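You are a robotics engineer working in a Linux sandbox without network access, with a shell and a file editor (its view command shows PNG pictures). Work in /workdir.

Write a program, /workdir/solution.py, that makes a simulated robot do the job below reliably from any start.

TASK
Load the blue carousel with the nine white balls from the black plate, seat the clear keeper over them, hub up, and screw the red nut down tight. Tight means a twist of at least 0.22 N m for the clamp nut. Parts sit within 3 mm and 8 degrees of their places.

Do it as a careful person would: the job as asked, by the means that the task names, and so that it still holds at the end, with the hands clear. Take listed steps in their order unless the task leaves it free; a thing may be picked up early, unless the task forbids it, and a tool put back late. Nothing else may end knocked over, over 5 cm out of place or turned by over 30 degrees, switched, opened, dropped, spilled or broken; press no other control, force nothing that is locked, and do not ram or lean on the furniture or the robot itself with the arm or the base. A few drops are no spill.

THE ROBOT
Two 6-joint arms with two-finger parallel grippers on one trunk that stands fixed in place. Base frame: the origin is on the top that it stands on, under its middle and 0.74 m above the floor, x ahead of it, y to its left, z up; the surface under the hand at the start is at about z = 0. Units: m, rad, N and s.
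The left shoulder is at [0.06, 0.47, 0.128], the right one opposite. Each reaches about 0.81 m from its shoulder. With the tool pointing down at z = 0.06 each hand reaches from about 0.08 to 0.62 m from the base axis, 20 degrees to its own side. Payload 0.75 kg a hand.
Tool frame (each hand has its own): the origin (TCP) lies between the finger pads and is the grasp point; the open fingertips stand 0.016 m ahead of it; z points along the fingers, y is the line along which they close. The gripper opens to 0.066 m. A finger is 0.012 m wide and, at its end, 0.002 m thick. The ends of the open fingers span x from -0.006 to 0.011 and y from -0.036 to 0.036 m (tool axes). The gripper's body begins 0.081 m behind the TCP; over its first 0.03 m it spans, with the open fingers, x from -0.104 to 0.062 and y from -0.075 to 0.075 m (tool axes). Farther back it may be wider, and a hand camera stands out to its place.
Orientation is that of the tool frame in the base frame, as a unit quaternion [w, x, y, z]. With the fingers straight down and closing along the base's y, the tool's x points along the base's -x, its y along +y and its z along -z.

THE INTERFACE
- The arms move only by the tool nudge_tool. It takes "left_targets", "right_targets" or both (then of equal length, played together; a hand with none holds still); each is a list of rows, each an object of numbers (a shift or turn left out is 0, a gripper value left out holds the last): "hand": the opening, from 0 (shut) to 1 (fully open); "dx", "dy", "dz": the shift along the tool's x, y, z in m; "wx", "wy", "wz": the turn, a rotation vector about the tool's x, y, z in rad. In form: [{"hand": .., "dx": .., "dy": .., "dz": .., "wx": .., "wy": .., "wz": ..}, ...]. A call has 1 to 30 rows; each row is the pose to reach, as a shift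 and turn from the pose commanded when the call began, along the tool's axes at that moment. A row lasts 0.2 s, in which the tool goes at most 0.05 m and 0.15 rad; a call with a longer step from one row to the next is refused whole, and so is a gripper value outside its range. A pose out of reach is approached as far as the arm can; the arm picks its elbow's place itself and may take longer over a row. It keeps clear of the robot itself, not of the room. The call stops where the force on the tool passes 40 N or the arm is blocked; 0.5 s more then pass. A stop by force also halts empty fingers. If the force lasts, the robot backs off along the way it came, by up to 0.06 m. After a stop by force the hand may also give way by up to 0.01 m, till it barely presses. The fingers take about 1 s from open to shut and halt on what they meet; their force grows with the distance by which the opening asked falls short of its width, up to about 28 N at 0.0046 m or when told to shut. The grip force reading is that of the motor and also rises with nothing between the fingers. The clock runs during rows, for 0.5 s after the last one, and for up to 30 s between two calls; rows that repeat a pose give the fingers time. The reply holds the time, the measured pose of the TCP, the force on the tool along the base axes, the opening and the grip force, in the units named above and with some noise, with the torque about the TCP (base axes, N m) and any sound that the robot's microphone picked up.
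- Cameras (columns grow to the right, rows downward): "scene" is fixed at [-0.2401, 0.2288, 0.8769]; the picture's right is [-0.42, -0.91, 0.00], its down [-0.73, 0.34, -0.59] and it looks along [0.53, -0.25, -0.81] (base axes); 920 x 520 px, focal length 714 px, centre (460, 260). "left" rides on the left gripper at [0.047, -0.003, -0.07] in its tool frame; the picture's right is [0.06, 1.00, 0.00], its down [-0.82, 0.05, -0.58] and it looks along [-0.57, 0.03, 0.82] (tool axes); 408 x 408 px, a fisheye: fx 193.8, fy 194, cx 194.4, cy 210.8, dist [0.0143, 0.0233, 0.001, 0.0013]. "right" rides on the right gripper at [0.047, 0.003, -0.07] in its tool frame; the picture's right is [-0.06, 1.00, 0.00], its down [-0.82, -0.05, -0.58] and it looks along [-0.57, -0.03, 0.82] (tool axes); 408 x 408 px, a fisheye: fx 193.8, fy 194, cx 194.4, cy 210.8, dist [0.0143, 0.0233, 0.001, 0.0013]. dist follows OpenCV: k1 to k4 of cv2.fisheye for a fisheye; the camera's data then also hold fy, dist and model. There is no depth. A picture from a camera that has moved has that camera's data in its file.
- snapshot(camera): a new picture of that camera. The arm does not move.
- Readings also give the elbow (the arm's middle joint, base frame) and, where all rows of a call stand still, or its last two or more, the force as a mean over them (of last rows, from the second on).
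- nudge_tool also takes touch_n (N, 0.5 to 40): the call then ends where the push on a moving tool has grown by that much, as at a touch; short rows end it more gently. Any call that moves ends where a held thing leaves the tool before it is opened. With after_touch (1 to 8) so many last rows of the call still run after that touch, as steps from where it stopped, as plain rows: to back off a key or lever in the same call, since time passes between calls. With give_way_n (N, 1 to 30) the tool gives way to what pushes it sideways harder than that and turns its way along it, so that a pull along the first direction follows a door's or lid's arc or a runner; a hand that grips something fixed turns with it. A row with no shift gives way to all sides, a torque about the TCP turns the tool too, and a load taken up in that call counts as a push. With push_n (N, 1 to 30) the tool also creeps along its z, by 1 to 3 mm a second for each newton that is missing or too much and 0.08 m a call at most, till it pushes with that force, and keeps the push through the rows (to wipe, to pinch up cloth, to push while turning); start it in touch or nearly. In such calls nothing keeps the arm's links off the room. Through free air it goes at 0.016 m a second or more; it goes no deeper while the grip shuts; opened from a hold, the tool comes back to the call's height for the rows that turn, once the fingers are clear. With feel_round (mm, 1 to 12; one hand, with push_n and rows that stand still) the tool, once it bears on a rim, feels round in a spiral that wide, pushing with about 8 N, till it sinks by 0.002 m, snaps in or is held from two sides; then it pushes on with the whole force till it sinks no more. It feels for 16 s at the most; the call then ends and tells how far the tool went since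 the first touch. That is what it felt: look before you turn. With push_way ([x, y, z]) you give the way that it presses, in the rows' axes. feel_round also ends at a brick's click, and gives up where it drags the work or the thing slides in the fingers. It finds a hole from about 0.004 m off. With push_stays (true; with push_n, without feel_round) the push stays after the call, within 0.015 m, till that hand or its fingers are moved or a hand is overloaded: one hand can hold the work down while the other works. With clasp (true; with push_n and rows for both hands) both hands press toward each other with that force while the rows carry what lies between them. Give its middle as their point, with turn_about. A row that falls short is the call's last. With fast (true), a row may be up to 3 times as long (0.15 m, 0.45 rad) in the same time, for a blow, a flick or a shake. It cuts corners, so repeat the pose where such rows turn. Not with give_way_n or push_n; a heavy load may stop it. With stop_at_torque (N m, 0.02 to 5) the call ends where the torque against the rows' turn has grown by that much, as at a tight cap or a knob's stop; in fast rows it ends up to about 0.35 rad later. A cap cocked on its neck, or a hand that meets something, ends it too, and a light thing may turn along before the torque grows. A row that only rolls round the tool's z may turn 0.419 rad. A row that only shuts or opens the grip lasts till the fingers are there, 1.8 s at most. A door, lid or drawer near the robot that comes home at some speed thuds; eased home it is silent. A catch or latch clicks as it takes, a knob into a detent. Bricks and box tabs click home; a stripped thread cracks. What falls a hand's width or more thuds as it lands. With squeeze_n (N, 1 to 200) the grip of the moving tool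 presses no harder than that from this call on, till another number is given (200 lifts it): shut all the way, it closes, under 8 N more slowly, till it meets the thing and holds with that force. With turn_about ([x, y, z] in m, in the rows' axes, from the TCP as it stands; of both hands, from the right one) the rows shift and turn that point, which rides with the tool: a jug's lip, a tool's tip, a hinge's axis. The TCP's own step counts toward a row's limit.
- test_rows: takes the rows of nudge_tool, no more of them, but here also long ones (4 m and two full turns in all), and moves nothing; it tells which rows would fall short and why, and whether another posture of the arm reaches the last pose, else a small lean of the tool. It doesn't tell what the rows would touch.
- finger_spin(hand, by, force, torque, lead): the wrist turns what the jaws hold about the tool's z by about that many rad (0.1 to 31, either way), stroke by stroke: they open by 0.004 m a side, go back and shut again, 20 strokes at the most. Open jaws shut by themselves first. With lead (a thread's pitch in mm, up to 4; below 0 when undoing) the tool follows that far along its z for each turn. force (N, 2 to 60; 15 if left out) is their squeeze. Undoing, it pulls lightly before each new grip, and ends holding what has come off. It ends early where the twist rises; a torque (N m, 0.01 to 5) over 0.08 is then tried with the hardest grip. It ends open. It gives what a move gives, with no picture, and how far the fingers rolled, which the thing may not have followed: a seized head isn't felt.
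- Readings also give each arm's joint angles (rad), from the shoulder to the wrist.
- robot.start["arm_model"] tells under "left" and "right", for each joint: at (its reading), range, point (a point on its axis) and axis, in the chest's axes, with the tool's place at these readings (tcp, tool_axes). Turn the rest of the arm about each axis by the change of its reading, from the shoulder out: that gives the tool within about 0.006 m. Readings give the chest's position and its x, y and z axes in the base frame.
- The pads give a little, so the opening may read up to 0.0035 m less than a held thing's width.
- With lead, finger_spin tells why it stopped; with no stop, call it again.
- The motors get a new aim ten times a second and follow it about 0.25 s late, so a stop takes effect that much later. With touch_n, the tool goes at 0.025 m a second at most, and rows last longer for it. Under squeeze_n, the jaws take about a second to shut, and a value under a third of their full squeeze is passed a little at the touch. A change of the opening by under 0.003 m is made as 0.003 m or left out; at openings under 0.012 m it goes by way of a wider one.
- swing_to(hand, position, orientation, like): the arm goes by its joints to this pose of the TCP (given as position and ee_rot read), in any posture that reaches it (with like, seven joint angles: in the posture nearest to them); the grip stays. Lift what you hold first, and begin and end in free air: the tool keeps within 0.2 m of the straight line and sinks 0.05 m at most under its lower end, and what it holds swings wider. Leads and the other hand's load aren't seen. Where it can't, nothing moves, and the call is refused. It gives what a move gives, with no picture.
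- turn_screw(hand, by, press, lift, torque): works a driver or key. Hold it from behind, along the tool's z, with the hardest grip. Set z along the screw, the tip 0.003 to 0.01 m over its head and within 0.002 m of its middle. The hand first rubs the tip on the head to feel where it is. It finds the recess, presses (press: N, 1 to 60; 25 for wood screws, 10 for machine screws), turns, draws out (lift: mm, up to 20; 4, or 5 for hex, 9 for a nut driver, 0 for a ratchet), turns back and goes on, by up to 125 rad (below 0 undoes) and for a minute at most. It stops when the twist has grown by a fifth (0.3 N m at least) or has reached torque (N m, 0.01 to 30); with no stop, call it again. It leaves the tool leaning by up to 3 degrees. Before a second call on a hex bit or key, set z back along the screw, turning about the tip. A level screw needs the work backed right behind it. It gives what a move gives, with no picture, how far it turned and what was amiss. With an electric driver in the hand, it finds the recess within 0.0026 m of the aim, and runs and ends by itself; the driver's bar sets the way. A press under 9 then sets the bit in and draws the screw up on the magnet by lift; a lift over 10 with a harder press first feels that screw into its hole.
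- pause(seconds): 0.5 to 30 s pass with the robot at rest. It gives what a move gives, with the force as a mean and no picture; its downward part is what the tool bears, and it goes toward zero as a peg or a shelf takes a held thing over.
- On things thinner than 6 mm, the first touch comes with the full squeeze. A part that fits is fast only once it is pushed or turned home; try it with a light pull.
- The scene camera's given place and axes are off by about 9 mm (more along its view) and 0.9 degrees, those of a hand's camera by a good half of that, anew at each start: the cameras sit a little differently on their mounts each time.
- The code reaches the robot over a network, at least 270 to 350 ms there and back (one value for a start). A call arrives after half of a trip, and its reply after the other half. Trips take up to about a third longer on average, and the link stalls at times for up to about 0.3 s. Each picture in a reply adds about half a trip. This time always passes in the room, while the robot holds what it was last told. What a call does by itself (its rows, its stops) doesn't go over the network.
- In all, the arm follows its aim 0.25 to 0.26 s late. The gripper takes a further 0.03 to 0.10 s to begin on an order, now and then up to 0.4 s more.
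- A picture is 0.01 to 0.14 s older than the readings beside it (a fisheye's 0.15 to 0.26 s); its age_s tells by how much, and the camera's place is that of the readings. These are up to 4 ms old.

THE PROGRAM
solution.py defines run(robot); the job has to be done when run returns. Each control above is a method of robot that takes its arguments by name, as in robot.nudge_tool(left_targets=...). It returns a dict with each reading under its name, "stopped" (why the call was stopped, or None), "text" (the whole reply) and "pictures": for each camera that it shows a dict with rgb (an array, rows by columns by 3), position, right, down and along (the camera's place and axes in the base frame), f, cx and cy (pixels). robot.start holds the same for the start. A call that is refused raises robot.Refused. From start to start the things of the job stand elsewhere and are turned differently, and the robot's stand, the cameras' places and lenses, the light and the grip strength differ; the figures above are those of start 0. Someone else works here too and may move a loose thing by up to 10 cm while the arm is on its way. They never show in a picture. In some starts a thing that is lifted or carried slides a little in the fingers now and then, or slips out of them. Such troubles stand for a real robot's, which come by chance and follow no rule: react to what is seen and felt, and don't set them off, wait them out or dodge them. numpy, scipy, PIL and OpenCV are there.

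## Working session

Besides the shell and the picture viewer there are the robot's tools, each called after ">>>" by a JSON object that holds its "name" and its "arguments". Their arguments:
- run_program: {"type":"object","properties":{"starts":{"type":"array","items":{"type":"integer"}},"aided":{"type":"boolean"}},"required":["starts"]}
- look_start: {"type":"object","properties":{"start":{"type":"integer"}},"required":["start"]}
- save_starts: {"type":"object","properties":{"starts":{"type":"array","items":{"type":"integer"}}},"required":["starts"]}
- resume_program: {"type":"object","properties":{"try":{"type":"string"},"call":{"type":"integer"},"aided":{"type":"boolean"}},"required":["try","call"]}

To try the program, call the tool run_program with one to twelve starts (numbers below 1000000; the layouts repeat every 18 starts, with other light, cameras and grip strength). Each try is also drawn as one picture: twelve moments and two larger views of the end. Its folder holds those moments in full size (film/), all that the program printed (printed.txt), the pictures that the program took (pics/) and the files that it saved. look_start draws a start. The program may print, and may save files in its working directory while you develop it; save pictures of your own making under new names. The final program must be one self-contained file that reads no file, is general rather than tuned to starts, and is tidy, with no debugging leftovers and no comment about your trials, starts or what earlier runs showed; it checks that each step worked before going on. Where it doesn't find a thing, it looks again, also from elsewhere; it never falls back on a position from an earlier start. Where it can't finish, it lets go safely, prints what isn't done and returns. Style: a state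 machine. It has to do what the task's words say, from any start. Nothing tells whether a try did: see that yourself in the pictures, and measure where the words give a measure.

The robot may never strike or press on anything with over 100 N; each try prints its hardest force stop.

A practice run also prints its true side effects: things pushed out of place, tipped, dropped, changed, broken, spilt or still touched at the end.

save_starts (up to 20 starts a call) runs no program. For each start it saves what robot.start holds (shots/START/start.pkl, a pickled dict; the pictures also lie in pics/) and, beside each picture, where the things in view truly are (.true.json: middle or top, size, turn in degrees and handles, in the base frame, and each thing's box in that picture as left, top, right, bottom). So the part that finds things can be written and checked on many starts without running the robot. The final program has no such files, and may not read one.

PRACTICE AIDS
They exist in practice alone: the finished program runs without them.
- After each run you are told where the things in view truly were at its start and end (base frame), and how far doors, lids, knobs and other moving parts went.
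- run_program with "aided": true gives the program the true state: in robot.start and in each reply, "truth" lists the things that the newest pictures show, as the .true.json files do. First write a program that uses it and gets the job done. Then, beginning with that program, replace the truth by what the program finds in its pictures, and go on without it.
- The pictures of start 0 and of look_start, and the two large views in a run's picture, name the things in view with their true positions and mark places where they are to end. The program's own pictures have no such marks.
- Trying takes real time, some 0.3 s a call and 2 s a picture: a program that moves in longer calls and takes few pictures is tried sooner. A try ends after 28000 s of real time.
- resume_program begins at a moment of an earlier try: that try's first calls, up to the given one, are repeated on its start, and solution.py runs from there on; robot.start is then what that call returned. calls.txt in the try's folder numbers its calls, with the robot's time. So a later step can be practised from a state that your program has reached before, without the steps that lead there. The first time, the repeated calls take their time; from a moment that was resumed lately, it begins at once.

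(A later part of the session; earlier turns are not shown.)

>>> {"name": "run_program", "arguments": {"starts": [45,101,102,103,104,105,106,107,108,109,110,111], "aided": true}}

```text
start 45: the program ran to its end; ended at 524 s after 215 calls; force stops 0; side effects: none; picture: runs/010_start45/film.png
truly, at the start (base frame, m): scan carousel middle [0.185, -0.013, 0.041], turned -90.0 degrees; sample ball middle [0.097, 0.272, 0.031], turned -76.0 degrees; sample ball middle [0.114, 0.204, 0.031], turned -76.0 degrees; sample ball middle [0.131, 0.136, 0.031], turned -76.0 degrees; sample ball middle [0.165, 0.289, 0.031], turned -76.0 degrees; sample ball middle [0.182, 0.221, 0.031], turned -76.0 degrees; sample ball middle [0.199, 0.153, 0.031], turned -76.0 degrees; sample ball middle [0.233, 0.306, 0.031], turned -76.0 degrees; sample ball middle [0.25, 0.238, 0.031], turned -76.0 degrees; sample ball middle [0.267, 0.17, 0.031], turned -76.0 degrees; ball keeper middle [0.153, -0.276, 0.009], turned -83.0 degrees; clamp nut middle [0.374, -0.022, 0.009], turned 146.0 degrees; pocket plate middle [0.182, 0.221, 0.008], turned -76.0 degrees
truly, at the end (base frame, m): scan carousel middle [0.187, -0.018, 0.041], turned -93.0 degrees; sample ball middle [0.252, 0.015, 0.031], turned -50.0 degrees; sample ball middle [0.257, -0.034, 0.031], turned 18.0 degrees; sample ball middle [0.127, 0.022, 0.031], turned -85.0 degrees; sample ball middle [0.216, 0.048, 0.031], turned -56.0 degrees; sample ball middle [0.116, -0.026, 0.031], turned -45.0 degrees; sample ball middle [0.167, 0.051, 0.031], turned -120.0 degrees; sample ball middle [0.183, -0.09, 0.031], turned -97.0 degrees; sample ball middle [0.23, -0.076, 0.031], turned -39.0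 degrees; sample ball middle [0.138, -0.07, 0.031], turned -33.0 degrees; ball keeper middle [0.188, -0.017, 0.056], turned -93.0 degrees; clamp nut middle [0.187, -0.018, 0.073], turned 150.0 degrees; pocket plate middle [0.182, 0.221, 0.008], turned -76.0 degrees
The nut bore a twist of 0.35 N m.
Done.

start 101: the program ran to its end; ended at 545 s after 218 calls; force stops 0; side effects: none; picture: runs/010_start101/film.png
truly, at the start (base frame, m): scan carousel middle [0.321, 0.006, 0.041], turned -89.0 degrees; sample ball middle [0.187, 0.359, 0.031], turned -108.0 degrees; sample ball middle [0.165, 0.292, 0.031], turned -108.0 degrees; sample ball middle [0.144, 0.226, 0.031], turned -108.0 degrees; sample ball middle [0.254, 0.337, 0.031], turned -108.0 degrees; sample ball middle [0.232, 0.27, 0.031], turned -108.0 degrees; sample ball middle [0.21, 0.204, 0.031], turned -108.0 degrees; sample ball middle [0.32, 0.315, 0.031], turned -108.0 degrees; sample ball middle [0.298, 0.248, 0.031], turned -108.0 degrees; sample ball middle [0.276, 0.182, 0.031], turned -108.0 degrees; ball keeper middle [0.288, -0.295, 0.009], turned -52.0 degrees; clamp nut middle [0.47, -0.087, 0.009], turned 160.0 degrees; pocket plate middle [0.232, 0.27, 0.008], turned -108.0 degrees; battery pack middle [0.308, -0.844, 0.014], turned -4.0 degrees; turntable platter middle [0.222, -0.828, 0.005], turned -90.0 degrees
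truly, at the end (base frame, m): scan carousel middle [0.321, 0.006, 0.041], turned -89.0 degrees; sample ball middle [0.258, 0.04, 0.031], turned -170.0 degrees; sample ball middle [0.295, 0.072, 0.031], turned -81.0 degrees; sample ball middle [0.344, 0.074, 0.031], turned -88.0 degrees; sample ball middle [0.369, -0.049, 0.031], turned -153.0 degrees; sample ball middle [0.251, -0.009, 0.031], turned -114.0 degrees; sample ball middle [0.323, -0.067, 0.031], turned 5.0 degrees; sample ball middle [0.383, 0.043, 0.031], turned -165.0 degrees; sample ball middle [0.277, -0.051, 0.031], turned -81.0 degrees; sample ball middle [0.393, -0.005, 0.031], turned -138.0 degrees; ball keeper middle [0.322, 0.006, 0.056], turned -9.0 degrees; clamp nut middle [0.321, 0.005, 0.073], turned 127.0 degrees; pocket plate middle [0.232, 0.27, 0.008], turned -108.0 degrees; battery pack middle [0.308, -0.844, 0.014], turned -4.0 degrees; turntable platter middle [0.222, -0.828, 0.005], turned -90.0 degrees
The nut bore a twist of 0.38 N m.
Done.

start 102: the program ran to its end; ended at 556 s after 219 calls; force stops 0; side effects: none; picture: runs/010_start102/film.png
truly, at the start (base frame, m): scan carousel middle [0.191, -0.006, 0.041], turned -90.0 degrees; sample ball middle [0.238, 0.288, 0.031], turned -63.0 degrees; sample ball middle [0.269, 0.225, 0.031], turned -63.0 degrees; sample ball middle [0.301, 0.163, 0.031], turned -63.0 degrees; sample ball middle [0.3, 0.319, 0.031], turned -63.0 degrees; sample ball middle [0.332, 0.257, 0.031], turned -63.0 degrees; sample ball middle [0.364, 0.194, 0.031], turned -63.0 degrees; sample ball middle [0.363, 0.351, 0.031], turned -63.0 degrees; sample ball middle [0.394, 0.289, 0.031], turned -63.0 degrees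; sample ball middle [0.426, 0.226, 0.031], turned -63.0 degrees; ball keeper middle [0.2, -0.296, 0.009], turned -72.0 degrees; clamp nut middle [0.394, -0.106, 0.009], turned 170.0 degrees; pocket plate middle [0.332, 0.257, 0.008], turned -63.0 degrees
truly, at the end (base frame, m): scan carousel middle [0.191, -0.007, 0.041], turned -90.0 degrees; sample ball middle [0.216, 0.061, 0.031], turned -52.0 degrees; sample ball middle [0.12, -0.019, 0.031], turned -41.0 degrees; sample ball middle [0.237, -0.062, 0.031], turned -41.0 degrees; sample ball middle [0.19, -0.079, 0.031], turned -81.0 degrees; sample ball middle [0.262, -0.02, 0.031], turned -109.0 degrees; sample ball middle [0.144, -0.062, 0.031], turned -41.0 degrees; sample ball middle [0.129, 0.029, 0.031], turned -120.0 degrees; sample ball middle [0.166, 0.061, 0.031], turned -138.0 degrees; sample ball middle [0.253, 0.029, 0.031], turned -86.0 degrees; ball keeper middle [0.191, -0.007, 0.056], turned -50.0 degrees; clamp nut middle [0.191, -0.007, 0.073], turned 115.0 degrees; pocket plate middle [0.332, 0.257, 0.008], turned -63.0 degrees; battery pack middle [0.258, -0.844, 0.014], turned -4.0 degrees
The nut bore a twist of 0.40 N m.
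Done.

start 103: the program ran to its end; ended at 548 s after 218 calls; force stops 0; side effects: none; picture: runs/010_start103/film.png
truly, at the start (base frame, m): scan carousel middle [0.219, -0.06, 0.041], turned -89.0 degrees; sample ball middle [0.19, 0.276, 0.031], turned -99.0 degrees; sample ball middle [0.179, 0.206, 0.031], turned -99.0 degrees; sample ball middle [0.168, 0.137, 0.031], turned -99.0 degrees; sample ball middle [0.259, 0.265, 0.031], turned -99.0 degrees; sample ball middle [0.248, 0.196, 0.031], turned -99.0 degrees; sample ball middle [0.237, 0.126, 0.031], turned -99.0 degrees; sample ball middle [0.328, 0.254, 0.031], turned -99.0 degrees; sample ball middle [0.317, 0.185, 0.031], turned -99.0 degrees; sample ball middle [0.306, 0.115, 0.031], turned -99.0 degrees; ball keeper middle [0.213, -0.32, 0.009], turned -98.0 degrees; clamp nut middle [0.367, -0.21, 0.009], turned 177.0 degrees; pocket plate middle [0.248, 0.196, 0.008], turned -99.0 degrees
truly, at the end (base frame, m): scan carousel middle [0.218, -0.062, 0.041], turned -89.0 degrees; sample ball middle [0.22, -0.134, 0.031], turned -102.0 degrees; sample ball middle [0.192, 0.005, 0.031], turned -30.0 degrees; sample ball middle [0.242, 0.006, 0.031], turned -95.0 degrees; sample ball middle [0.148, -0.076, 0.031], turned -100.0 degrees; sample ball middle [0.28, -0.025, 0.031], turned -123.0 degrees; sample ball middle [0.173, -0.118, 0.031], turned -95.0 degrees; sample ball middle [0.155, -0.028, 0.031], turned -139.0 degrees; sample ball middle [0.289, -0.074, 0.031], turned -95.0 degrees; sample ball middle [0.266, -0.117, 0.031], turned -110.0 degrees; ball keeper middle [0.218, -0.062, 0.056], turned -89.0 degrees; clamp nut middle [0.218, -0.062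, 0.073], turned 179.0 degrees; pocket plate middle [0.248, 0.196, 0.008], turned -99.0 degrees
The nut bore a twist of 0.37 N m.
Done.

start 104: the program ran to its end; ended at 535 s after 220 calls; force stops 0; side effects: none; picture: runs/010_start104/film.png
truly, at the start (base frame, m): scan carousel middle [0.176, 0.005, 0.041], turned -89.0 degrees; sample ball middle [0.204, 0.304, 0.031], turned -94.0 degrees; sample ball middle [0.2, 0.234, 0.031], turned -94.0 degrees; sample ball middle [0.195, 0.165, 0.031], turned -94.0 degrees; sample ball middle [0.274, 0.3, 0.031], turned -94.0 degrees; sample ball middle [0.269, 0.23, 0.031], turned -94.0 degrees; sample ball middle [0.265, 0.16, 0.031], turned -94.0 degrees; sample ball middle [0.344, 0.295, 0.031], turned -94.0 degrees; sample ball middle [0.339, 0.226, 0.031], turned -94.0 degrees; sample ball middle [0.335, 0.156, 0.031], turned -94.0 degrees; ball keeper middle [0.067, -0.256, 0.009], turned -102.0 degrees; clamp nut middle [0.315, -0.15, 0.009], turned -171.0 degrees; pocket plate middle [0.269, 0.23, 0.008], turned -94.0 degrees
truly, at the end (base frame, m): scan carousel middle [0.176, 0.005, 0.041], turned -89.0 degrees; sample ball middle [0.105, -0.009, 0.031], turned -54.0 degrees; sample ball middle [0.223, -0.05, 0.031], turned -48.0 degrees; sample ball middle [0.113, 0.039, 0.031], turned -105.0 degrees; sample ball middle [0.15, 0.072, 0.031], turned -157.0 degrees; sample ball middle [0.247, -0.007, 0.031], turned -25.0 degrees; sample ball middle [0.131, -0.052, 0.031], turned -77.0 degrees; sample ball middle [0.238, 0.041, 0.031], turned -128.0 degrees; sample ball middle [0.177, -0.068, 0.031], turned -99.0 degrees; sample ball middle [0.2, 0.072, 0.031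], turned -83.0 degrees; ball keeper middle [0.177, 0.004, 0.056], turned -129.0 degrees; clamp nut middle [0.176, 0.004, 0.073], turned 125.0 degrees; pocket plate middle [0.269, 0.23, 0.008], turned -94.0 degrees
The nut bore a twist of 0.39 N m.
Done.

start 105: the program ran to its end; ended at 562 s after 231 calls; force stops 0; side effects: none; picture: runs/010_start105/film.png
truly, at the start (base frame, m): scan carousel middle [0.238, 0.0, 0.041], turned -97.0 degrees; sample ball middle [0.211, 0.359, 0.031], turned -114.0 degrees; sample ball middle [0.182, 0.295, 0.031], turned -114.0 degrees; sample ball middle [0.153, 0.231, 0.031], turned -114.0 degrees; sample ball middle [0.274, 0.33, 0.031], turned -114.0 degrees; sample ball middle [0.246, 0.266, 0.031], turned -114.0 degrees; sample ball middle [0.217, 0.202, 0.031], turned -114.0 degrees; sample ball middle [0.338, 0.301, 0.031], turned -114.0 degrees; sample ball middle [0.31, 0.237, 0.031], turned -114.0 degrees; sample ball middle [0.281, 0.173, 0.031], turned -114.0 degrees; ball keeper middle [0.194, -0.255, 0.009], turned -110.0 degrees; clamp nut middle [0.443, -0.058, 0.009], turned -159.0 degrees; pocket plate middle [0.246, 0.266, 0.008], turned -114.0 degrees; battery pack middle [0.308, -0.844, 0.014], turned -4.0 degrees; turntable platter middle [0.222, -0.828, 0.005], turned -90.0 degrees
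truly, at the end (base frame, m): scan carousel middle [0.237, -0.001, 0.041], turned -98.0 degrees; sample ball middle [0.271, 0.062, 0.031], turned -115.0 degrees; sample ball middle [0.222, 0.069, 0.031], turned -58.0 degrees; sample ball middle [0.227, -0.073, 0.031], turned -7.0 degrees; sample ball middle [0.183, -0.05, 0.031], turned -106.0 degrees; sample ball middle [0.305, -0.024, 0.031], turned -46.0 degrees; sample ball middle [0.275, -0.063, 0.031], turned -145.0 degrees; sample ball middle [0.304, 0.025, 0.031], turned 172.0 degrees; sample ball middle [0.165, -0.004, 0.031], turned -100.0 degrees; sample ball middle [0.18, 0.043, 0.031], turned -133.0 degrees; ball keeper middle [0.237, -0.001, 0.056], turned -98.0 degrees; clamp nut middle [0.237, -0.002, 0.073], turned -158.0 degrees; pocket plate middle [0.246, 0.266, 0.008], turned -114.0 degrees; battery pack middle [0.308, -0.844, 0.014], turned -4.0 degrees; turntable platter middle [0.222, -0.828, 0.005], turned -90.0 degrees
The nut bore a twist of 0.39 N m.
Done.

start 106: the program ran to its end; ended at 556 s after 213 calls; force stops 0; side effects: none; picture: runs/010_start106/film.png
truly, at the start (base frame, m): scan carousel middle [0.245, 0.063, 0.041], turned -88.0 degrees; sample ball middle [0.224, 0.37, 0.031], turned -80.0 degrees; sample ball middle [0.236, 0.301, 0.031], turned -80.0 degrees; sample ball middle [0.249, 0.232, 0.031], turned -80.0 degrees; sample ball middle [0.293, 0.383, 0.031], turned -80.0 degrees; sample ball middle [0.305, 0.314, 0.031], turned -80.0 degrees; sample ball middle [0.318, 0.245, 0.031], turned -80.0 degrees; sample ball middle [0.361, 0.395, 0.031], turned -80.0 degrees; sample ball middle [0.374, 0.326, 0.031], turned -80.0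 degrees; sample ball middle [0.387, 0.258, 0.031], turned -80.0 degrees; ball keeper middle [0.15, -0.243, 0.009], turned -50.0 degrees; clamp nut middle [0.27, -0.074, 0.009], turned 165.0 degrees; pocket plate middle [0.305, 0.314, 0.008], turned -80.0 degrees; battery pack middle [0.258, -0.794, 0.014], turned -4.0 degrees; turntable platter middle [0.172, -0.778, 0.005], turned -90.0 degrees; laser head middle [0.33, -0.856, 0.017], turned -90.0 degrees
truly, at the end (base frame, m): scan carousel middle [0.245, 0.063, 0.041], turned -88.0 degrees; sample ball middle [0.267, 0.131, 0.031], turned -86.0 degrees; sample ball middle [0.316, 0.053, 0.031], turned -11.0 degrees; sample ball middle [0.175, 0.048, 0.031], turned -75.0 degrees; sample ball middle [0.181, 0.097, 0.031], turned -132.0 degrees; sample ball middle [0.218, 0.13, 0.031], turned -154.0 degrees; sample ball middle [0.293, 0.009, 0.031], turned -103.0 degrees; sample ball middle [0.201, 0.006, 0.031], turned -78.0 degrees; sample ball middle [0.248, -0.009, 0.031], turned -16.0 degrees; sample ball middle [0.306, 0.101, 0.031], turned -136.0 degrees; ball keeper middle [0.245, 0.063, 0.056], turned -48.0 degrees; clamp nut middle [0.245, 0.063, 0.073], turned 172.0 degrees; pocket plate middle [0.305, 0.314, 0.008], turned -80.0 degrees; battery pack middle [0.258, -0.794, 0.014], turned -4.0 degrees; turntable platter middle [0.172, -0.778, 0.005], turned -90.0 degrees; laser head middle [0.33, -0.856, 0.017], turned -90.0 degrees
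seat_keeper: the right arm was stopped: stopped in row 8 (right hand): the held thing left the tool; the commanded pose is now the measured one
The nut bore a twist of 0.41 N m.
Done.

start 107: the program ran to its end; ended at 577 s after 237 calls; force stops 0; side effects: none; picture: runs/010_start107/film.png
truly, at the start (base frame, m): scan carousel middle [0.222, -0.05, 0.041], turned -88.0 degrees; sample ball middle [0.103, 0.241, 0.031], turned -83.0 degrees; sample ball middle [0.112, 0.171, 0.031], turned -83.0 degrees; sample ball middle [0.121, 0.102, 0.031], turned -83.0 degrees; sample ball middle [0.173, 0.249, 0.031], turned -83.0 degrees; sample ball middle [0.181, 0.18, 0.031], turned -83.0 degrees; sample ball middle [0.19, 0.111, 0.031], turned -83.0 degrees; sample ball middle [0.242, 0.258, 0.031], turned -83.0 degrees; sample ball middle [0.251, 0.189, 0.031], turned -83.0 degrees; sample ball middle [0.26, 0.119, 0.031], turned -83.0 degrees; ball keeper middle [0.209, -0.299, 0.009], turned -86.0 degrees; clamp nut middle [0.366, -0.076, 0.009], turned 156.0 degrees; pocket plate middle [0.181, 0.18, 0.008], turned -83.0 degrees
truly, at the end (base frame, m): scan carousel middle [0.155, -0.036, 0.041], turned -84.0 degrees; sample ball middle [0.162, -0.108, 0.031], turned -49.0 degrees; sample ball middle [0.09, -0.007, 0.031], turned -11.0 degrees; sample ball middle [0.086, -0.056, 0.031], turned 172.0 degrees; sample ball middle [0.115, -0.096, 0.031], turned 25.0 degrees; sample ball middle [0.124, 0.028, 0.031], turned -4.0 degrees; sample ball middle [0.227, -0.042, 0.031], turned -109.0 degrees; sample ball middle [0.173, 0.033, 0.031], turned -61.0 degrees; sample ball middle [0.207, -0.087, 0.031], turned -31.0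 degrees; sample ball middle [0.214, 0.005, 0.031], turned -71.0 degrees; ball keeper middle [0.155, -0.036, 0.056], turned -45.0 degrees; clamp nut middle [0.155, -0.037, 0.073], turned 158.0 degrees; pocket plate middle [0.181, 0.18, 0.008], turned -83.0 degrees
check_pockets: the left hand's views of the carousel are unclear or disagree
The nut bore a twist of 0.35 N m.
Done.

start 108: the program ran to its end; ended at 526 s after 209 calls; force stops 0; side effects: none; picture: runs/010_start108/film.png
truly, at the start (base frame, m): scan carousel middle [0.238, -0.023, 0.041], turned -86.0 degrees; sample ball middle [0.246, 0.286, 0.031], turned -96.0 degrees; sample ball middle [0.238, 0.217, 0.031], turned -96.0 degrees; sample ball middle [0.23, 0.147, 0.031], turned -96.0 degrees; sample ball middle [0.315, 0.279, 0.031], turned -96.0 degrees; sample ball middle [0.308, 0.209, 0.031], turned -96.0 degrees; sample ball middle [0.3, 0.14, 0.031], turned -96.0 degrees; sample ball middle [0.385, 0.271, 0.031], turned -96.0 degrees; sample ball middle [0.377, 0.202, 0.031], turned -96.0 degrees; sample ball middle [0.37, 0.132, 0.031], turned -96.0 degrees; ball keeper middle [0.28, -0.289, 0.009], turned -52.0 degrees; clamp nut middle [0.395, -0.126, 0.009], turned -157.0 degrees; pocket plate middle [0.308, 0.209, 0.008], turned -96.0 degrees
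truly, at the end (base frame, m): scan carousel middle [0.237, -0.025, 0.041], turned -86.0 degrees; sample ball middle [0.209, 0.041, 0.031], turned -119.0 degrees; sample ball middle [0.173, 0.007, 0.031], turned -148.0 degrees; sample ball middle [0.309, -0.033, 0.031], turned -114.0 degrees; sample ball middle [0.242, -0.097, 0.031], turned -109.0 degrees; sample ball middle [0.287, -0.077, 0.031], turned -58.0 degrees; sample ball middle [0.258, 0.044, 0.031], turned -74.0 degrees; sample ball middle [0.297, 0.015, 0.031], turned -147.0 degrees; sample ball middle [0.194, -0.083, 0.031], turned -63.0 degrees; sample ball middle [0.167, -0.042, 0.031], turned -142.0 degrees; ball keeper middle [0.237, -0.026, 0.056], turned -6.0 degrees; clamp nut middle [0.237, -0.025, 0.073], turned -154.0 degrees; pocket plate middle [0.308, 0.209, 0.008], turned -96.0 degrees; battery pack middle [0.308, -0.844, 0.014], turned -4.0 degrees; turntable platter middle [0.222, -0.828, 0.005], turned -90.0 degrees
The nut bore a twist of 0.39 N m.
Done.

start 109: the program ran to its end; ended at 535 s after 232 calls; force stops 0; side effects: none; picture: runs/010_start109/film.png
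truly, at the start (base frame, m): scan carousel middle [0.27, -0.01, 0.041], turned -92.0 degrees; sample ball middle [0.115, 0.294, 0.031], turned -82.0 degrees; sample ball middle [0.125, 0.225, 0.031], turned -82.0 degrees; sample ball middle [0.135, 0.156, 0.031], turned -82.0 degrees; sample ball middle [0.185, 0.304, 0.031], turned -82.0 degrees; sample ball middle [0.195, 0.235, 0.031], turned -82.0 degrees; sample ball middle [0.205, 0.166, 0.031], turned -82.0 degrees; sample ball middle [0.254, 0.314, 0.031], turned -82.0 degrees; sample ball middle [0.264, 0.245, 0.031], turned -82.0 degrees; sample ball middle [0.274, 0.176, 0.031], turned -82.0 degrees; ball keeper middle [0.237, -0.272, 0.009], turned -85.0 degrees; clamp nut middle [0.456, -0.115, 0.009], turned 165.0 degrees; pocket plate middle [0.195, 0.235, 0.008], turned -82.0 degrees
truly, at the end (base frame, m): scan carousel middle [0.27, -0.01, 0.041], turned -93.0 degrees; sample ball middle [0.209, 0.028, 0.031], turned -118.0 degrees; sample ball middle [0.313, -0.068, 0.031], turned -84.0 degrees; sample ball middle [0.334, 0.022, 0.031], turned -88.0 degrees; sample ball middle [0.249, 0.058, 0.031], turned -66.0 degrees; sample ball middle [0.266, -0.083, 0.031], turned -52.0 degrees; sample ball middle [0.34, -0.027, 0.031], turned -118.0 degrees; sample ball middle [0.298, 0.056, 0.031], turned -102.0 degrees; sample ball middle [0.221, -0.064, 0.031], turned -140.0 degrees; sample ball middle [0.198, -0.02, 0.031], turned -95.0 degrees; ball keeper middle [0.27, -0.01, 0.056], turned -53.0 degrees; clamp nut middle [0.27, -0.011, 0.073], turned 178.0 degrees; pocket plate middle [0.195, 0.235, 0.008], turned -82.0 degrees; battery pack middle [0.308, -0.844, 0.014], turned -4.0 degrees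; turntable platter middle [0.222, -0.828, 0.005], turned -90.0 degrees
The nut bore a twist of 0.34 N m.
Done.

start 110: the program ran to its end; ended at 634 s after 254 calls; force stops 2, the hardest at 71 N; side effects: none; picture: runs/010_start110/film.png
truly, at the start (base frame, m): scan carousel middle [0.283, -0.056, 0.041], turned -87.0 degrees; sample ball middle [0.054, 0.243, 0.031], turned -93.0 degrees; sample ball middle [0.05, 0.173, 0.031], turned -93.0 degrees; sample ball middle [0.046, 0.104, 0.031], turned -93.0 degrees; sample ball middle [0.124, 0.239, 0.031], turned -93.0 degrees; sample ball middle [0.12, 0.169, 0.031], turned -93.0 degrees; sample ball middle [0.116, 0.099, 0.031], turned -93.0 degrees; sample ball middle [0.194, 0.235, 0.031], turned -93.0 degrees; sample ball middle [0.19, 0.165, 0.031], turned -93.0 degrees; sample ball middle [0.186, 0.095, 0.031], turned -93.0 degrees; ball keeper middle [0.249, -0.351, 0.009], turned -88.0 degrees; clamp nut middle [0.334, -0.208, 0.009], turned -164.0 degrees; pocket plate middle [0.12, 0.169, 0.008], turned -93.0 degrees
truly, at the end (base frame, m): scan carousel middle [0.352, -0.087, 0.041], turned -93.0 degrees; sample ball middle [0.395, -0.145, 0.031], turned -132.0 degrees; sample ball middle [0.28, -0.096, 0.031], turned -69.0 degrees; sample ball middle [0.291, -0.048, 0.031], turned -93.0 degrees; sample ball middle [0.38, -0.021, 0.031], turned -82.0 degrees; sample ball middle [0.303, -0.14, 0.031], turned -88.0 degrees; sample ball middle [0.422, -0.104, 0.031], turned -50.0 degrees; sample ball middle [0.331, -0.019, 0.031], turned -30.0 degrees; sample ball middle [0.416, -0.055, 0.031], turned -67.0 degrees; sample ball middle [0.348, -0.16, 0.031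], turned -149.0 degrees; ball keeper middle [0.352, -0.088, 0.056], turned -53.0 degrees; clamp nut middle [0.352, -0.088, 0.073], turned 157.0 degrees; pocket plate middle [0.12, 0.169, 0.008], turned -93.0 degrees
check_pockets: the left hand's views of the carousel are unclear or disagree
fetch_nut: the right arm was stopped: stopped in row 6 (right hand): the force on the tool passed its limit at 44 N (the readings are from after the stop); the commanded pose is now the measured one
fetch_nut: the right arm was stopped: stopped in row 4 (right hand): the force on the tool passed its limit at 71 N (the readings are from after the stop); the commanded pose is now the measured one
The nut bore a twist of 0.43 N m.
Done.

start 111: the program ran to its end; ended at 491 s after 200 calls; force stops 0; side effects: none; picture: runs/010_start111/film.png
truly, at the start (base frame, m): scan carousel middle [0.234, -0.033, 0.041], turned -101.0 degrees; sample ball middle [0.183, 0.27, 0.031], turned -82.0 degrees; sample ball middle [0.192, 0.2, 0.031], turned -82.0 degrees; sample ball middle [0.201, 0.131, 0.031], turned -82.0 degrees; sample ball middle [0.252, 0.279, 0.031], turned -82.0 degrees; sample ball middle [0.261, 0.21, 0.031], turned -82.0 degrees; sample ball middle [0.271, 0.14, 0.031], turned -82.0 degrees; sample ball middle [0.322, 0.288, 0.031], turned -82.0 degrees; sample ball middle [0.331, 0.219, 0.031], turned -82.0 degrees; sample ball middle [0.34, 0.15, 0.031], turned -82.0 degrees; ball keeper middle [0.296, -0.34, 0.009], turned -109.0 degrees; clamp nut middle [0.43, -0.122, 0.009], turned -169.0 degrees; pocket plate middle [0.261, 0.21, 0.008], turned -82.0 degrees
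truly, at the end (base frame, m): scan carousel middle [0.234, -0.034, 0.041], turned -101.0 degrees; sample ball middle [0.18, 0.013, 0.031], turned 10.0 degrees; sample ball middle [0.301, -0.06, 0.031], turned -112.0 degrees; sample ball middle [0.302, -0.011, 0.031], turned -111.0 degrees; sample ball middle [0.223, 0.037, 0.031], turned -78.0 degrees; sample ball middle [0.268, -0.097, 0.031], turned -120.0 degrees; sample ball middle [0.177, -0.079, 0.031], turned -54.0 degrees; sample ball middle [0.22, -0.105, 0.031], turned -10.0 degrees; sample ball middle [0.271, 0.027, 0.031], turned -107.0 degrees; sample ball middle [0.162, -0.032, 0.031], turned -71.0 degrees; ball keeper middle [0.234, -0.034, 0.056], turned -61.0 degrees; clamp nut middle [0.234, -0.034, 0.073], turned -161.0 degrees; pocket plate middle [0.262, 0.21, 0.008], turned -82.0 degrees
The nut bore a twist of 0.38 N m.
Done.
```

```bash
cd /workdir && awk '/STATE fetch_nut/{f=1} f' runs/010_start110/log.txt | cut -c1-230 | head -70; grep -n TRUTH runs/010_start110/log.txt runs/010_start107/log.txt| head -20 | cut -c1-150
```

```text
STATE fetch_nut right [1 1 1 1 1 1 1 1 1]
   view 47 scene
      fit nut 0.85 71
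  #160 t=414.5 r nudge_tool {'right_targets': 10} at [ 0.3521 -0.2181  0.126   0.6991  0.0006 -0.0033] w 0.0523 g 0.1 q3 1.7400 F [9.1 6.5 2.1] Tz 0.0600  
   off [ 1.7117  0.7954  0.995  -0.8791  0.6419 -3.3346]
   view 48 right
      fit nut 0.98 82
  #162 t=417.6 r nudge_tool {'right_targets': 7} at [ 0.3361 -0.2131  0.0606  0.7974  0.0024  0.0016] w 0.0523 g 0.1 q3 1.8900 F [-2.3 -2.2 -1.8] Tz 0.0100  
   off [-0.567  -2.9719  1.6412 -2.6036  2.3967  1.5723]
   view 49 right
      fit nut 0.95 80
  #164 t=420.3 r nudge_tool {'right_targets': 8} at [ 0.3407 -0.2132  0.0368  0.8722  0.0104 -0.0165] w 0.0523 g 0.0 q3 1.9300 F [-0.3  0.1  1.4] Tz 0.1600 STOP stopped in row 6 (right hand): the force on the tool passed its limit
     text: right joints allow a turn about the tool's z of: [3.142, -2.967] | stops so far: 1, the hardest at 44 N | stopped in row 6 (right hand): the force on the tool passed its limit at 44 N (the readings are from after the st
TROUBLE the right arm was stopped: stopped in row 6 (right hand): the force on the tool passed its limit at 44 N (the readings are from after the stop); the commanded pose is now the measured one
STATE check_nut right [1 1 1 1 1 1 1 1 1]
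STATE fetch_nut right [1 1 1 1 1 1 1 1 1]
   view 50 scene
      fit nut 0.60 50
  #166 t=422.0 r swing_to {} at [ 0.3408 -0.2132  0.0369  0.8748  0.0122 -0.0156] w 0.0525 g 0.4 q3 1.9300 F [1.  0.1 1.4] Tz 0.0400  {'stops so far': '1, the hardest at 44 N'}
  #167 t=426.3 r nudge_tool {'right_targets': 17} at [ 0.343  -0.2121  0.1244  0.3993  0.0014  0.0021] w 0.0523 g 0.1 q3 1.7500 F [ 2.3  1.8 -0.7] Tz -0.0100  {'stops so far': '1, the hardest at 44 N'}
   off [-0.5025  0.8188 -0.6324 -0.7468  1.3991  2.1254]
   view 51 right
      fit nut 0.98 82
  #169 t=429.2 r nudge_tool {'right_targets': 7} at [ 0.3383 -0.2102  0.0606  0.4011  0.0016 -0.0026] w 0.0521 g 0.0 q3 1.8800 F [-4.4 -5.1  1.3] Tz 0.0900  {'stops so far': '1, the hardest at 44 N'}
   off [ 1.108   0.525   1.6942  1.0607  1.597  -2.5678]
   view 52 right
      fit nut 0.98 82
  #171 t=431.6 r nudge_tool {'right_targets': 8} at [ 0.3399 -0.2098  0.0597  0.4611  0.0171 -0.0243] w 0.0521 g 0.0 q3 1.9000 F [-5.1 -6.3  3.9] Tz 0.1800 STOP stopped in row 4 (right hand): the force on the tool passed its limit
     text: right joints allow a turn about the tool's z of: [2.618, -3.316] | stops so far: 2, the hardest at 71 N | stopped in row 4 (right hand): the force on the tool passed its limit at 71 N (the readings are from after the st
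     TRUTH ball keeper ([0.351, -0.088, 0.057], -53.0, 2)
TROUBLE the right arm was stopped: stopped in row 4 (right hand): the force on the tool passed its limit at 71 N (the readings are from after the stop); the commanded pose is now the measured one
STATE check_nut right [1 1 1 1 1 1 1 1 1]
STATE fetch_nut right [1 1 1 1 1 1 1 1 1]
   view 53 scene
      fit nut 0.81 68
  #173 t=433.3 r swing_to {} at [ 0.3397 -0.2101  0.0599  0.4528  0.0161 -0.0206] w 0.0523 g 0.1 q3 1.9000 F [ 0.3 -0.1  0.3] Tz -0.0600  {'stops so far': '2, the hardest at 71 N'}
  #174 t=438.0 r nudge_tool {'right_targets': 19} at [ 0.3492 -0.2159  0.124   1.2015  0.0044  0.0016] w 0.0523 g 0.1 q3 1.7500 F [2.5 1.4 0. ] Tz -0.0300  {'stops so far': '2, the hardest at 71 N'}
     TRUTH ball keeper ([0.351, -0.088, 0.056], -53.0, 0)
   off [ 0.748   1.3641 -1.0483  1.4525  4.3719  1.5618]
   view 54 right
      fit nut 0.99 83
  #176 t=440.9 r nudge_tool {'right_targets': 7} at [ 0.3371 -0.2085  0.0571  1.201   0.0015 -0.0017] w 0.0523 g 0.0 q3 1.8800 F [-1.1 -0.6 -1.9] Tz 0.0500  {'stops so far': '2, the hardest at 71 N'}
   off [ 1.0926  0.6475 -1.0464  0.9898  1.462  -1.6816]
   view 55 right
      fit nut 0.95 80
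  #178 t=444.1 r nudge_tool {'right_targets': 8} at [ 0.3368 -0.2089  0.0196  1.1997  0.0041 -0.0042] w 0.0523 g 0.0 q3 1.9300 F [ 3.2  2.  -1.5] Tz -0.0200  {'stops so far': '2, the hardest at 71 N'}
   off [ 0.8108  0.6375  0.646  -0.3081  4.1222 -4.1938]
  #179 t=445.6 r nudge_tool {'right_targets': 1} at [ 0.3365 -0.2088  0.0197  1.1996  0.0014 -0.0038] w 0.0325 g 24.7 q3 1.9300 F [-1.4 -0.7  0.4] Tz 0.0600  {'stops so far': '2, the hardest at 71 N'}
     TRUTH clamp nut ([0.336, -0.208, 0.009], -164.0, 0)
STATE start_nut right [1 1 1 1 1 1 1 1 1]
  #180 t=449.6 r nudge_tool {'right_targets': 16} at [ 0.3559 -0.0889  0.1245  0.938  -0.0075 -0.0008] w 0.0325 g 24.5 q3 1.2600 F [-3.5 -5.9 -4.8] Tz -0.0400  {'stops so far': '2, the hardest at 71 N'}
     TRUTH clamp nut ([0.353, -0.088, 0.113], -179.0, 1)
   off [ 0.0755  0.3979 -0.5087 -0.8195 -4.621   1.246 ]
   view 56 right
      fit again 0.83
held [ 2.3821  0.1225 20.4323] [ 0.0049 -0.0029] at [  1.2051   0.1795 103.5656] [-0.0027  0.0033]
      fit covered 0.88 206 0.0006
carousel [ 0.3534 -0.0916  0.0006] -0.2245 [0.0023 0.0006] [1 1 1 1 1 1 1 1 1]
  #182 t=452.3 r nudge_tool {'right_targets': 6} at [ 0.3549 -0.0902  0.1094  0.9384 -0.0046 -0.0013] w 0.0325 g 25.0 q3 1.3000 F [ 0.3 -1.5 -0.9] Tz 0.0000  {'stops so far': '2, the hardest at 71 N'}
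     TRUTH clamp nut ([0.352, -0.089, 0.098], -179.0, 0)
   off [ 0.088  -0.5201  0.3913 -0.4328  0.5536  0.9191]
  #183 t=454.5 r nudge_tool {'right_targets': 7} at [ 0.354  -0.0895  0.0956  0.9402 -0.0034 -0.0028] w 0.0325 g 25.4 q3 1.3400 F [6.  8.6 2.3] Tz 0.0100  {'stops so far': '2, the hardest at 71 N'}
     TRUTH clamp nut ([0.352, -0.088, 0.084], -178.0, 0)
   off [-0.7997  0.1936  0.6084  1.3293  1.7596 -0.6092]
   view 57 right
      fit again 0.98
held [ 2.2068  0.1554 20.603 ] [ 0.0061 -0.0052] at [-0.0631  0.1012 74.4348] [0.0033 0.0008]
      fit covered 0.89 219 0.0007
carousel [ 0.3531 -0.0916  0.0007] -0.2240 [0.0027 0.0004] [1 1 1 1 1 1 1 1 1]
  #185 t=456.4 r nudge_tool {'right_targets': 1} at [ 0.3539 -0.0896  0.0955  0.9402 -0.0034 -0.0028] w 0.0517 g 0.1 q3 1.3400 F [5.3 6.4 1. ] Tz 0.0400  {'stops so far': '2, the hardest at 71 N'}
runs/010_start110/log.txt:8:     TRUTH scan carousel ([0.283, -0.056, 0.041], -87.0, 0)
runs/010_start110/log.txt:9:     TRUTH ball keeper ([0.249, -0.351, 0.009], -88.0, 0)
runs/010_start110/log.txt:10:     TRUTH clamp nut ([0.334, -0.208, 0.009], -164.0, 0)
runs/010_start110/log.txt:11:     TRUTH pocket plate ([0.12, 0.169, 0.008], -93.0, 0)
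runs/010_start110/log.txt:25:     TRUTH scan carousel ([0.352, -0.088, 0.041], -93.0, 0)
runs/010_start110/log.txt:382:     TRUTH ball keeper ([0.354, -0.082, 0.107], -52.0, 1)
runs/010_start110/log.txt:390:     TRUTH ball keeper ([0.351, -0.088, 0.092], -53.0, 1)
runs/010_start110/log.txt:393:     TRUTH ball keeper ([0.351, -0.088, 0.095], -53.0, 1)
runs/010_start110/log.txt:398:     TRUTH ball keeper ([0.352, -0.087, 0.083], -53.0, 1)
runs/010_start110/log.txt:406:     TRUTH ball keeper ([0.352, -0.087, 0.056], -53.0, 0)
runs/010_start110/log.txt:445:     TRUTH ball keeper ([0.351, -0.088, 0.057], -53.0, 2)
runs/010_start110/log.txt:453:     TRUTH ball keeper ([0.351, -0.088, 0.056], -53.0, 0)
runs/010_start110/log.txt:464:     TRUTH clamp nut ([0.336, -0.208, 0.009], -164.0, 0)
runs/010_start110/log.txt:467:     TRUTH clamp nut ([0.353, -0.088, 0.113], -179.0, 1)
runs/010_start110/log.txt:475:     TRUTH clamp nut ([0.352, -0.089, 0.098], -179.0, 0)
runs/010_start110/log.txt:478:     TRUTH clamp nut ([0.352, -0.088, 0.084], -178.0, 0)
runs/010_start110/log.txt:486:     TRUTH clamp nut ([0.352, -0.088, 0.081], -178.0, 0)
runs/010_start110/log.txt:511:     TRUTH clamp nut ([0.352, -0.088, 0.079], -5.0, 0)
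runs/010_start110/log.txt:526:     TRUTH clamp nut ([0.352, -0.088, 0.077], 160.0, 0)
runs/010_start110/log.txt:539:     TRUTH clamp nut ([0.352, -0.088, 0.075], -30.0, 0)
```

View /workdir/runs/010_start110/film.png

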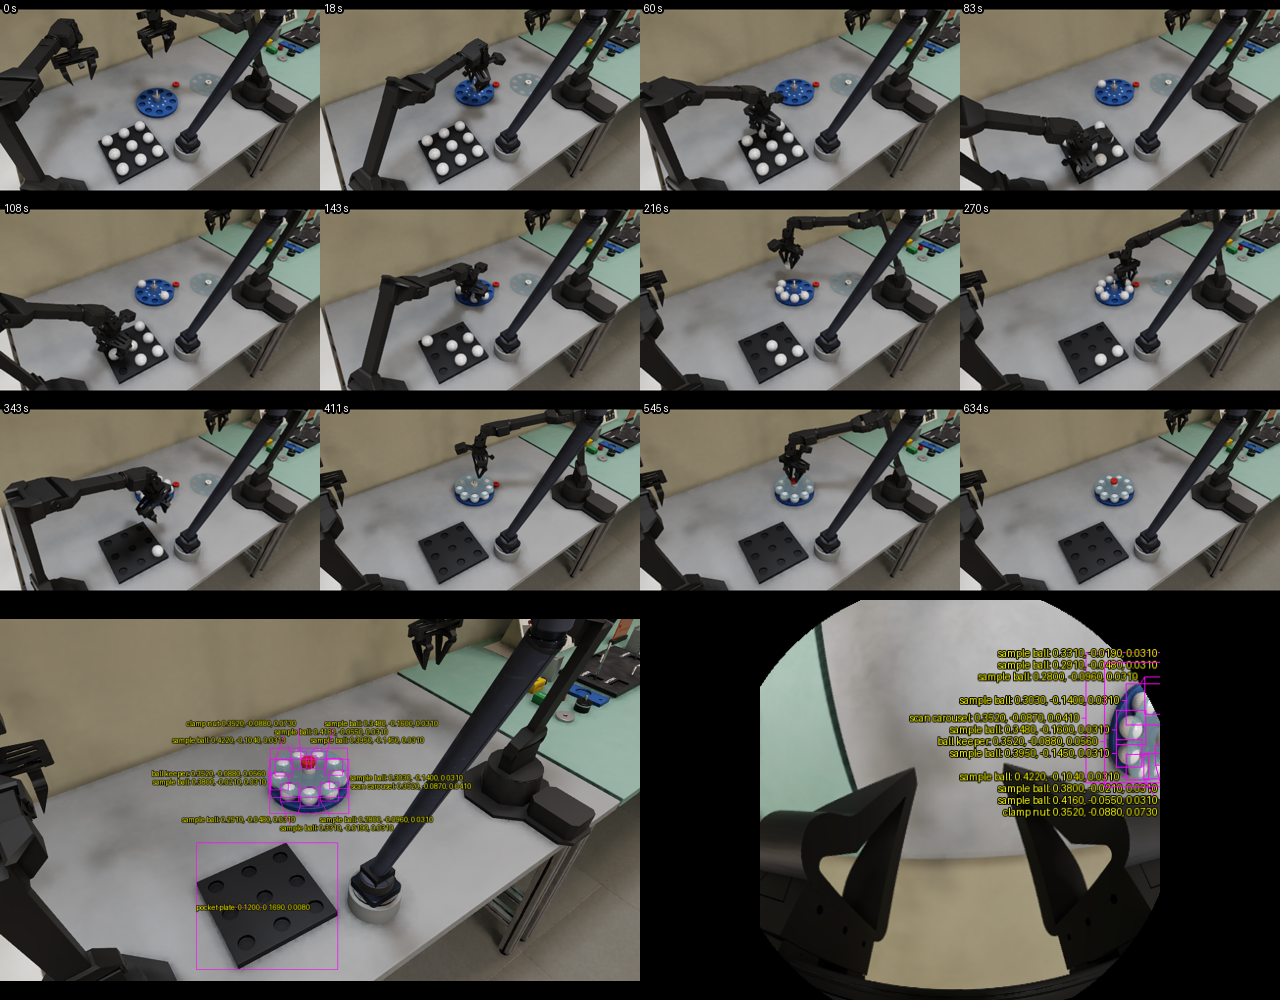

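```bash
cd /workdir && for s in 107 110; do grep -n -B4 -A1 "TRUTH scan carousel" runs/010_start$s/log.txt | sed -n 7,13p | cut -c1-140; done; echo; grep -h "^ball hold" runs/0{08,10}_start*/log.txt | python3 -c "
import sys,re,numpy as np
a=np.array([[float(x) for x in re.findall(r'-?\d+\.\d*',l)] for l in sys.stdin]);print(len(a),a.mean(0),a.std(0),a.min(0),a.max(0))"; grep -H "^held" runs/0{08,10}_start*/log.txt | python3 -c "
import sys,re,numpy as np
for l in sys.stdin:
    v=[float(x) for x in re.findall(r'-?\d+\.\d*',l.split('held')[1])]
    if abs(v[0]-2)>2.5 or np.hypot(v[3],v[4])>0.04 or not 19<v[2]<24.5: print(l.strip()[5:150])"; grep -h -B3 -A8 "TROUBLE" runs/010_start106/log.txt | cut -c1-200; grep -h "^calibration" runs/010*/log.txt | awk '{print $(NF-2),$NF}' | sort -n | tail -5;  grep -h "^calibration" runs/010*/log.txt | awk '{print $NF}' | sort -n | tail -5
```

```text
--
22-carousel [ 0.2096 -0.0662  0.001 ] -0.1744 [-0.0369  0.0304] [0 0 0 0 0 0 0 0 0]
23-calibration [-0.3626 -0.0748  0.0244 -2.2487  1.5027 -0.0085] [-0.0007  0.0129 -0.0035] [0.0254 0.0484 0.0352] norm 1.4584 misfit 0.0629
24-carousel [ 0.225  -0.0504  0.    ] -0.1615 [0. 0.] [0 0 0 0 0 0 0 0 0]
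25-  #7 t=16.6 l nudge_tool {'left_targets': 13} at [ 0.2002 -0.0275  0.1436 -1.6954 -0.0242 -0.1992] w 0.0659 g 0.1 q3 1.1000 F [ 1.9 -8.  
26:     TRUTH scan carousel ([0.156, -0.036, 0.041], -84.0, 0)
27-   off [ 1.0971 -0.6321  1.4837  4.6078  1.5558 -0.9102]
--
21-carousel [ 0.2813 -0.0546 -0.0027] -0.0738 [0.0009 0.0172] [0 0 0 0 0 0 0 0 0]
22-calibration [ 0.2773 -0.1299 -0.1815 -0.8708 -0.1188 -0.0361] [-0.001   0.0009 -0.    ] [-0.0053  0.0162  0.0131] norm 0.4341 misfit 0.01
23-carousel [ 0.2854 -0.0553  0.    ] -0.0771 [0. 0.] [0 0 0 0 0 0 0 0 0]
24-  #7 t=16.5 l nudge_tool {'left_targets': 12} at [ 0.2595 -0.0316  0.1417 -1.6988 -0.0188 -0.1987] w 0.0659 g 0.0 q3 0.9500 F [-2.6  8.1 
25:     TRUTH scan carousel ([0.352, -0.088, 0.041], -93.0, 0)
26-   off [ 0.0771  0.1708 -0.4309  1.2427  6.9649 -0.3872]

184 [3.02204783 0.0242788  6.10444457] [1.07906871 0.35711592 1.29358513] [ 0.4647 -0.6315  2.4138] [5.8023 0.685  9.8786]
008_start22/log.txt:held [ 4.1773  0.4878 20.9442] [-0.0061  0.1508] at [ -0.4383   2.2522 104.8091] [ 0.0023 -0.0034]
008_start22/log.txt:held [ 3.0193  0.4043 23.0356] [-0.0077  0.1603] at [ 0.8622  2.3637 72.6895] [-0.0102  0.0019]
008_start32/log.txt:held [ 1.182  -0.1218 26.7418] [-0.0022  0.0023] at [-3.5705 -0.8733 92.991 ] [-0.0183  0.0086]
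008_start32/log.txt:held [ 1.2246 -0.2064 26.7662] [-0.0006  0.002 ] at [-0.3162 -1.3361 70.0666] [-0.007  0.004]
008_start34/log.txt:held [ 4.663   0.8585 22.452 ] [0.0064 0.1523] at [-3.2269 -2.0164 94.8542] [-0.0123  0.0064]
008_start34/log.txt:held [ 4.7235  0.9158 22.4262] [0.0061 0.1527] at [-0.3949  1.0795 81.8229] [ 0.0108 -0.0073]
008_start34/log.txt:held [ 6.4557  1.0739 21.7692] [0.0186 0.2716] at [-0.2179 -0.6358 71.3618] [-0.1108 -0.0147]
008_start34/log.txt:held [ 4.5806  0.5608 21.1808] [-0.0009  0.1495] at [ -0.7599   2.8968 100.5285] [ 0.0043 -0.0032]
008_start34/log.txt:held [ 4.4077  0.5967 21.4158] [0.0011 0.1475] at [ 0.2707 -0.4324 75.7623] [ 0.0056 -0.0034]
010_start101/log.txt:held [ 3.7096 -0.3451 21.6879] [-0.0013  0.1449] at [ -1.7495  -0.7083 101.861 ] [-0.0044  0.0046]
010_start101/log.txt:held [ 3.741  -0.3492 21.6791] [-0.0005  0.1436] at [-0.9305 -0.8134 74.5105] [ 0.0045 -0.    ]
010_start101/log.txt:held [ 3.2129 -0.517  20.6577] [-0.0029  0.1517] at [ -0.0832  -0.1544 101.7733] [-0.0027  0.0053]
010_start101/log.txt:held [ 3.1119 -0.5422 20.7946] [-0.0035  0.1495] at [-0.4962  0.2196 74.7826] [ 0.0065 -0.0038]
010_start105/log.txt:held [ 2.8423  0.0868 20.2488] [-0.0006  0.1554] at [ -3.136   -0.8186 102.3201] [-0.001   0.0004]
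010_start105/log.txt:held [ 2.9209 -0.0065 20.3551] [-0.0016  0.164 ] at [ 0.5821  0.5329 72.9361] [-0.0091  0.0002]
010_start106/log.txt:held [ 3.9093  0.1038 22.2431] [0.0044 0.1464] at [ -5.1398  -4.7855 100.601 ] [-0.0056 -0.0002]
010_start106/log.txt:held [ 3.8921  0.1025 22.2675] [0.0042 0.1465] at [ 0.0931  0.2285 71.8377] [-0.0002 -0.0019]
010_start106/log.txt:held [ 2.9572 -0.0721 21.1695] [-0.0044  0.1399] at [-1.0275 -2.447  99.8371] [0.005 0.003]
010_start106/log.txt:held [ 2.7656 -0.0577 21.3469] [-0.006   0.1309] at [-0.3652  0.058  74.3654] [ 0.0111 -0.0053]
010_start109/log.txt:held [ 7.0459  0.5422 18.3641] [0.0023 0.2606] at [ 0.4509  0.4433 79.8519] [-0.2368  0.0886]
010_start109/log.txt:held [ 8.5943  0.6934 17.5125] [0.0039 0.4012] at [-0.4658 -0.4388 73.5967] [-0.3888  0.1414]
010_start111/log.txt:held [ 0.8107 -0.0939 18.8756] [-0.0014 -0.    ] at [  1.9007   0.8275 105.8977] [0.0014 0.0038]
010_start111/log.txt:held [ 0.7884 -0.0279 18.9333] [-0.001   0.0009] at [ 0.2193  0.1804 74.9291] [0.001 0.001]
  #114 t=300.1 r nudge_tool {'right_targets': 24} at [ 0.155  -0.2483  0.1247  1.7973  0.1477  0.0332] w 0.0000 g 25.0 q3 2.3300 F [-1.1 -1.1  0. ] Tz 0.0200 STOP stopped in row 8 (right hand): the he
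     text: right joints allow a turn about the tool's z of: [3.665, -2.269] | stopped in row 8 (right hand): the held thing left the tool; the commanded pose is now the measured one
     TRUTH ball keeper ([0.148, -0.245, 0.009], -52.0, 0)
TROUBLE the right arm was stopped: stopped in row 8 (right hand): the held thing left the tool; the commanded pose is now the measured one
  #115 t=301.8 r nudge_tool {'right_targets': 1} at [ 0.1554 -0.2479  0.1248  1.7973  0.1477  0.0332] w 0.0525 g 0.1 q3 2.3300 F [-0.4 -1.2 -1.1] Tz -0.0500  
STATE check_keeper right [1 1 1 1 1 1 1 1 1]
STATE fetch_keeper right [1 1 1 1 1 1 1 1 1]
   view 34 scene
      fit keeper 0.68 273 0.0120
  #117 t=303.7 r swing_to {} at [ 0.155  -0.2483  0.1248  1.7973  0.1461  0.0345] w 0.0525 g 0.2 q3 2.3300 F [1.  2.9 0. ] Tz 0.0300  
  #118 t=309.2 r nudge_tool {'right_targets': 23} at [ 0.1583 -0.2562  0.1244  0.1974  0.0268 -0.1465] w 0.0525 g 0.0 q3 2.3200 F [ 0.1  0.3 -3. ] Tz 0.0300  
   off [ 0.1055 -0.3274 -0.646  -2.6004 -3.0495  0.4951]
3.1748 0.7011
3.4761 0.8512
3.9575 1.0646
37.5623 13.8859
48.4912 12.1015
1.2513
1.3851
1.6084
12.1015
13.8859
```

```bash
cd /workdir && for d in runs/010_start*; do echo -n "${d#runs/010_} "; grep "^twist" $d/log.txt | awk '{printf "%.2f ", $2}'; echo; done
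```

```text
start101 0.28 0.36 0.38 
start102 0.16 0.23 0.27 0.35 0.40 
start103 0.15 0.23 0.32 0.35 0.37 
start104 0.18 0.19 0.08 0.26 0.32 0.39 
start105 0.12 0.21 0.28 0.35 0.39 
start106 0.21 0.33 0.41 
start107 0.25 0.31 0.35 0.33 0.33 0.32 
start108 0.28 0.35 0.39 
start109 0.16 0.09 0.18 0.22 0.26 0.34 0.32 0.29 0.28 
start110 0.09 0.17 0.22 0.30 0.43 
start111 0.23 0.28 0.38 
start45 0.28 0.35 0.34 0.32 0.26 
```

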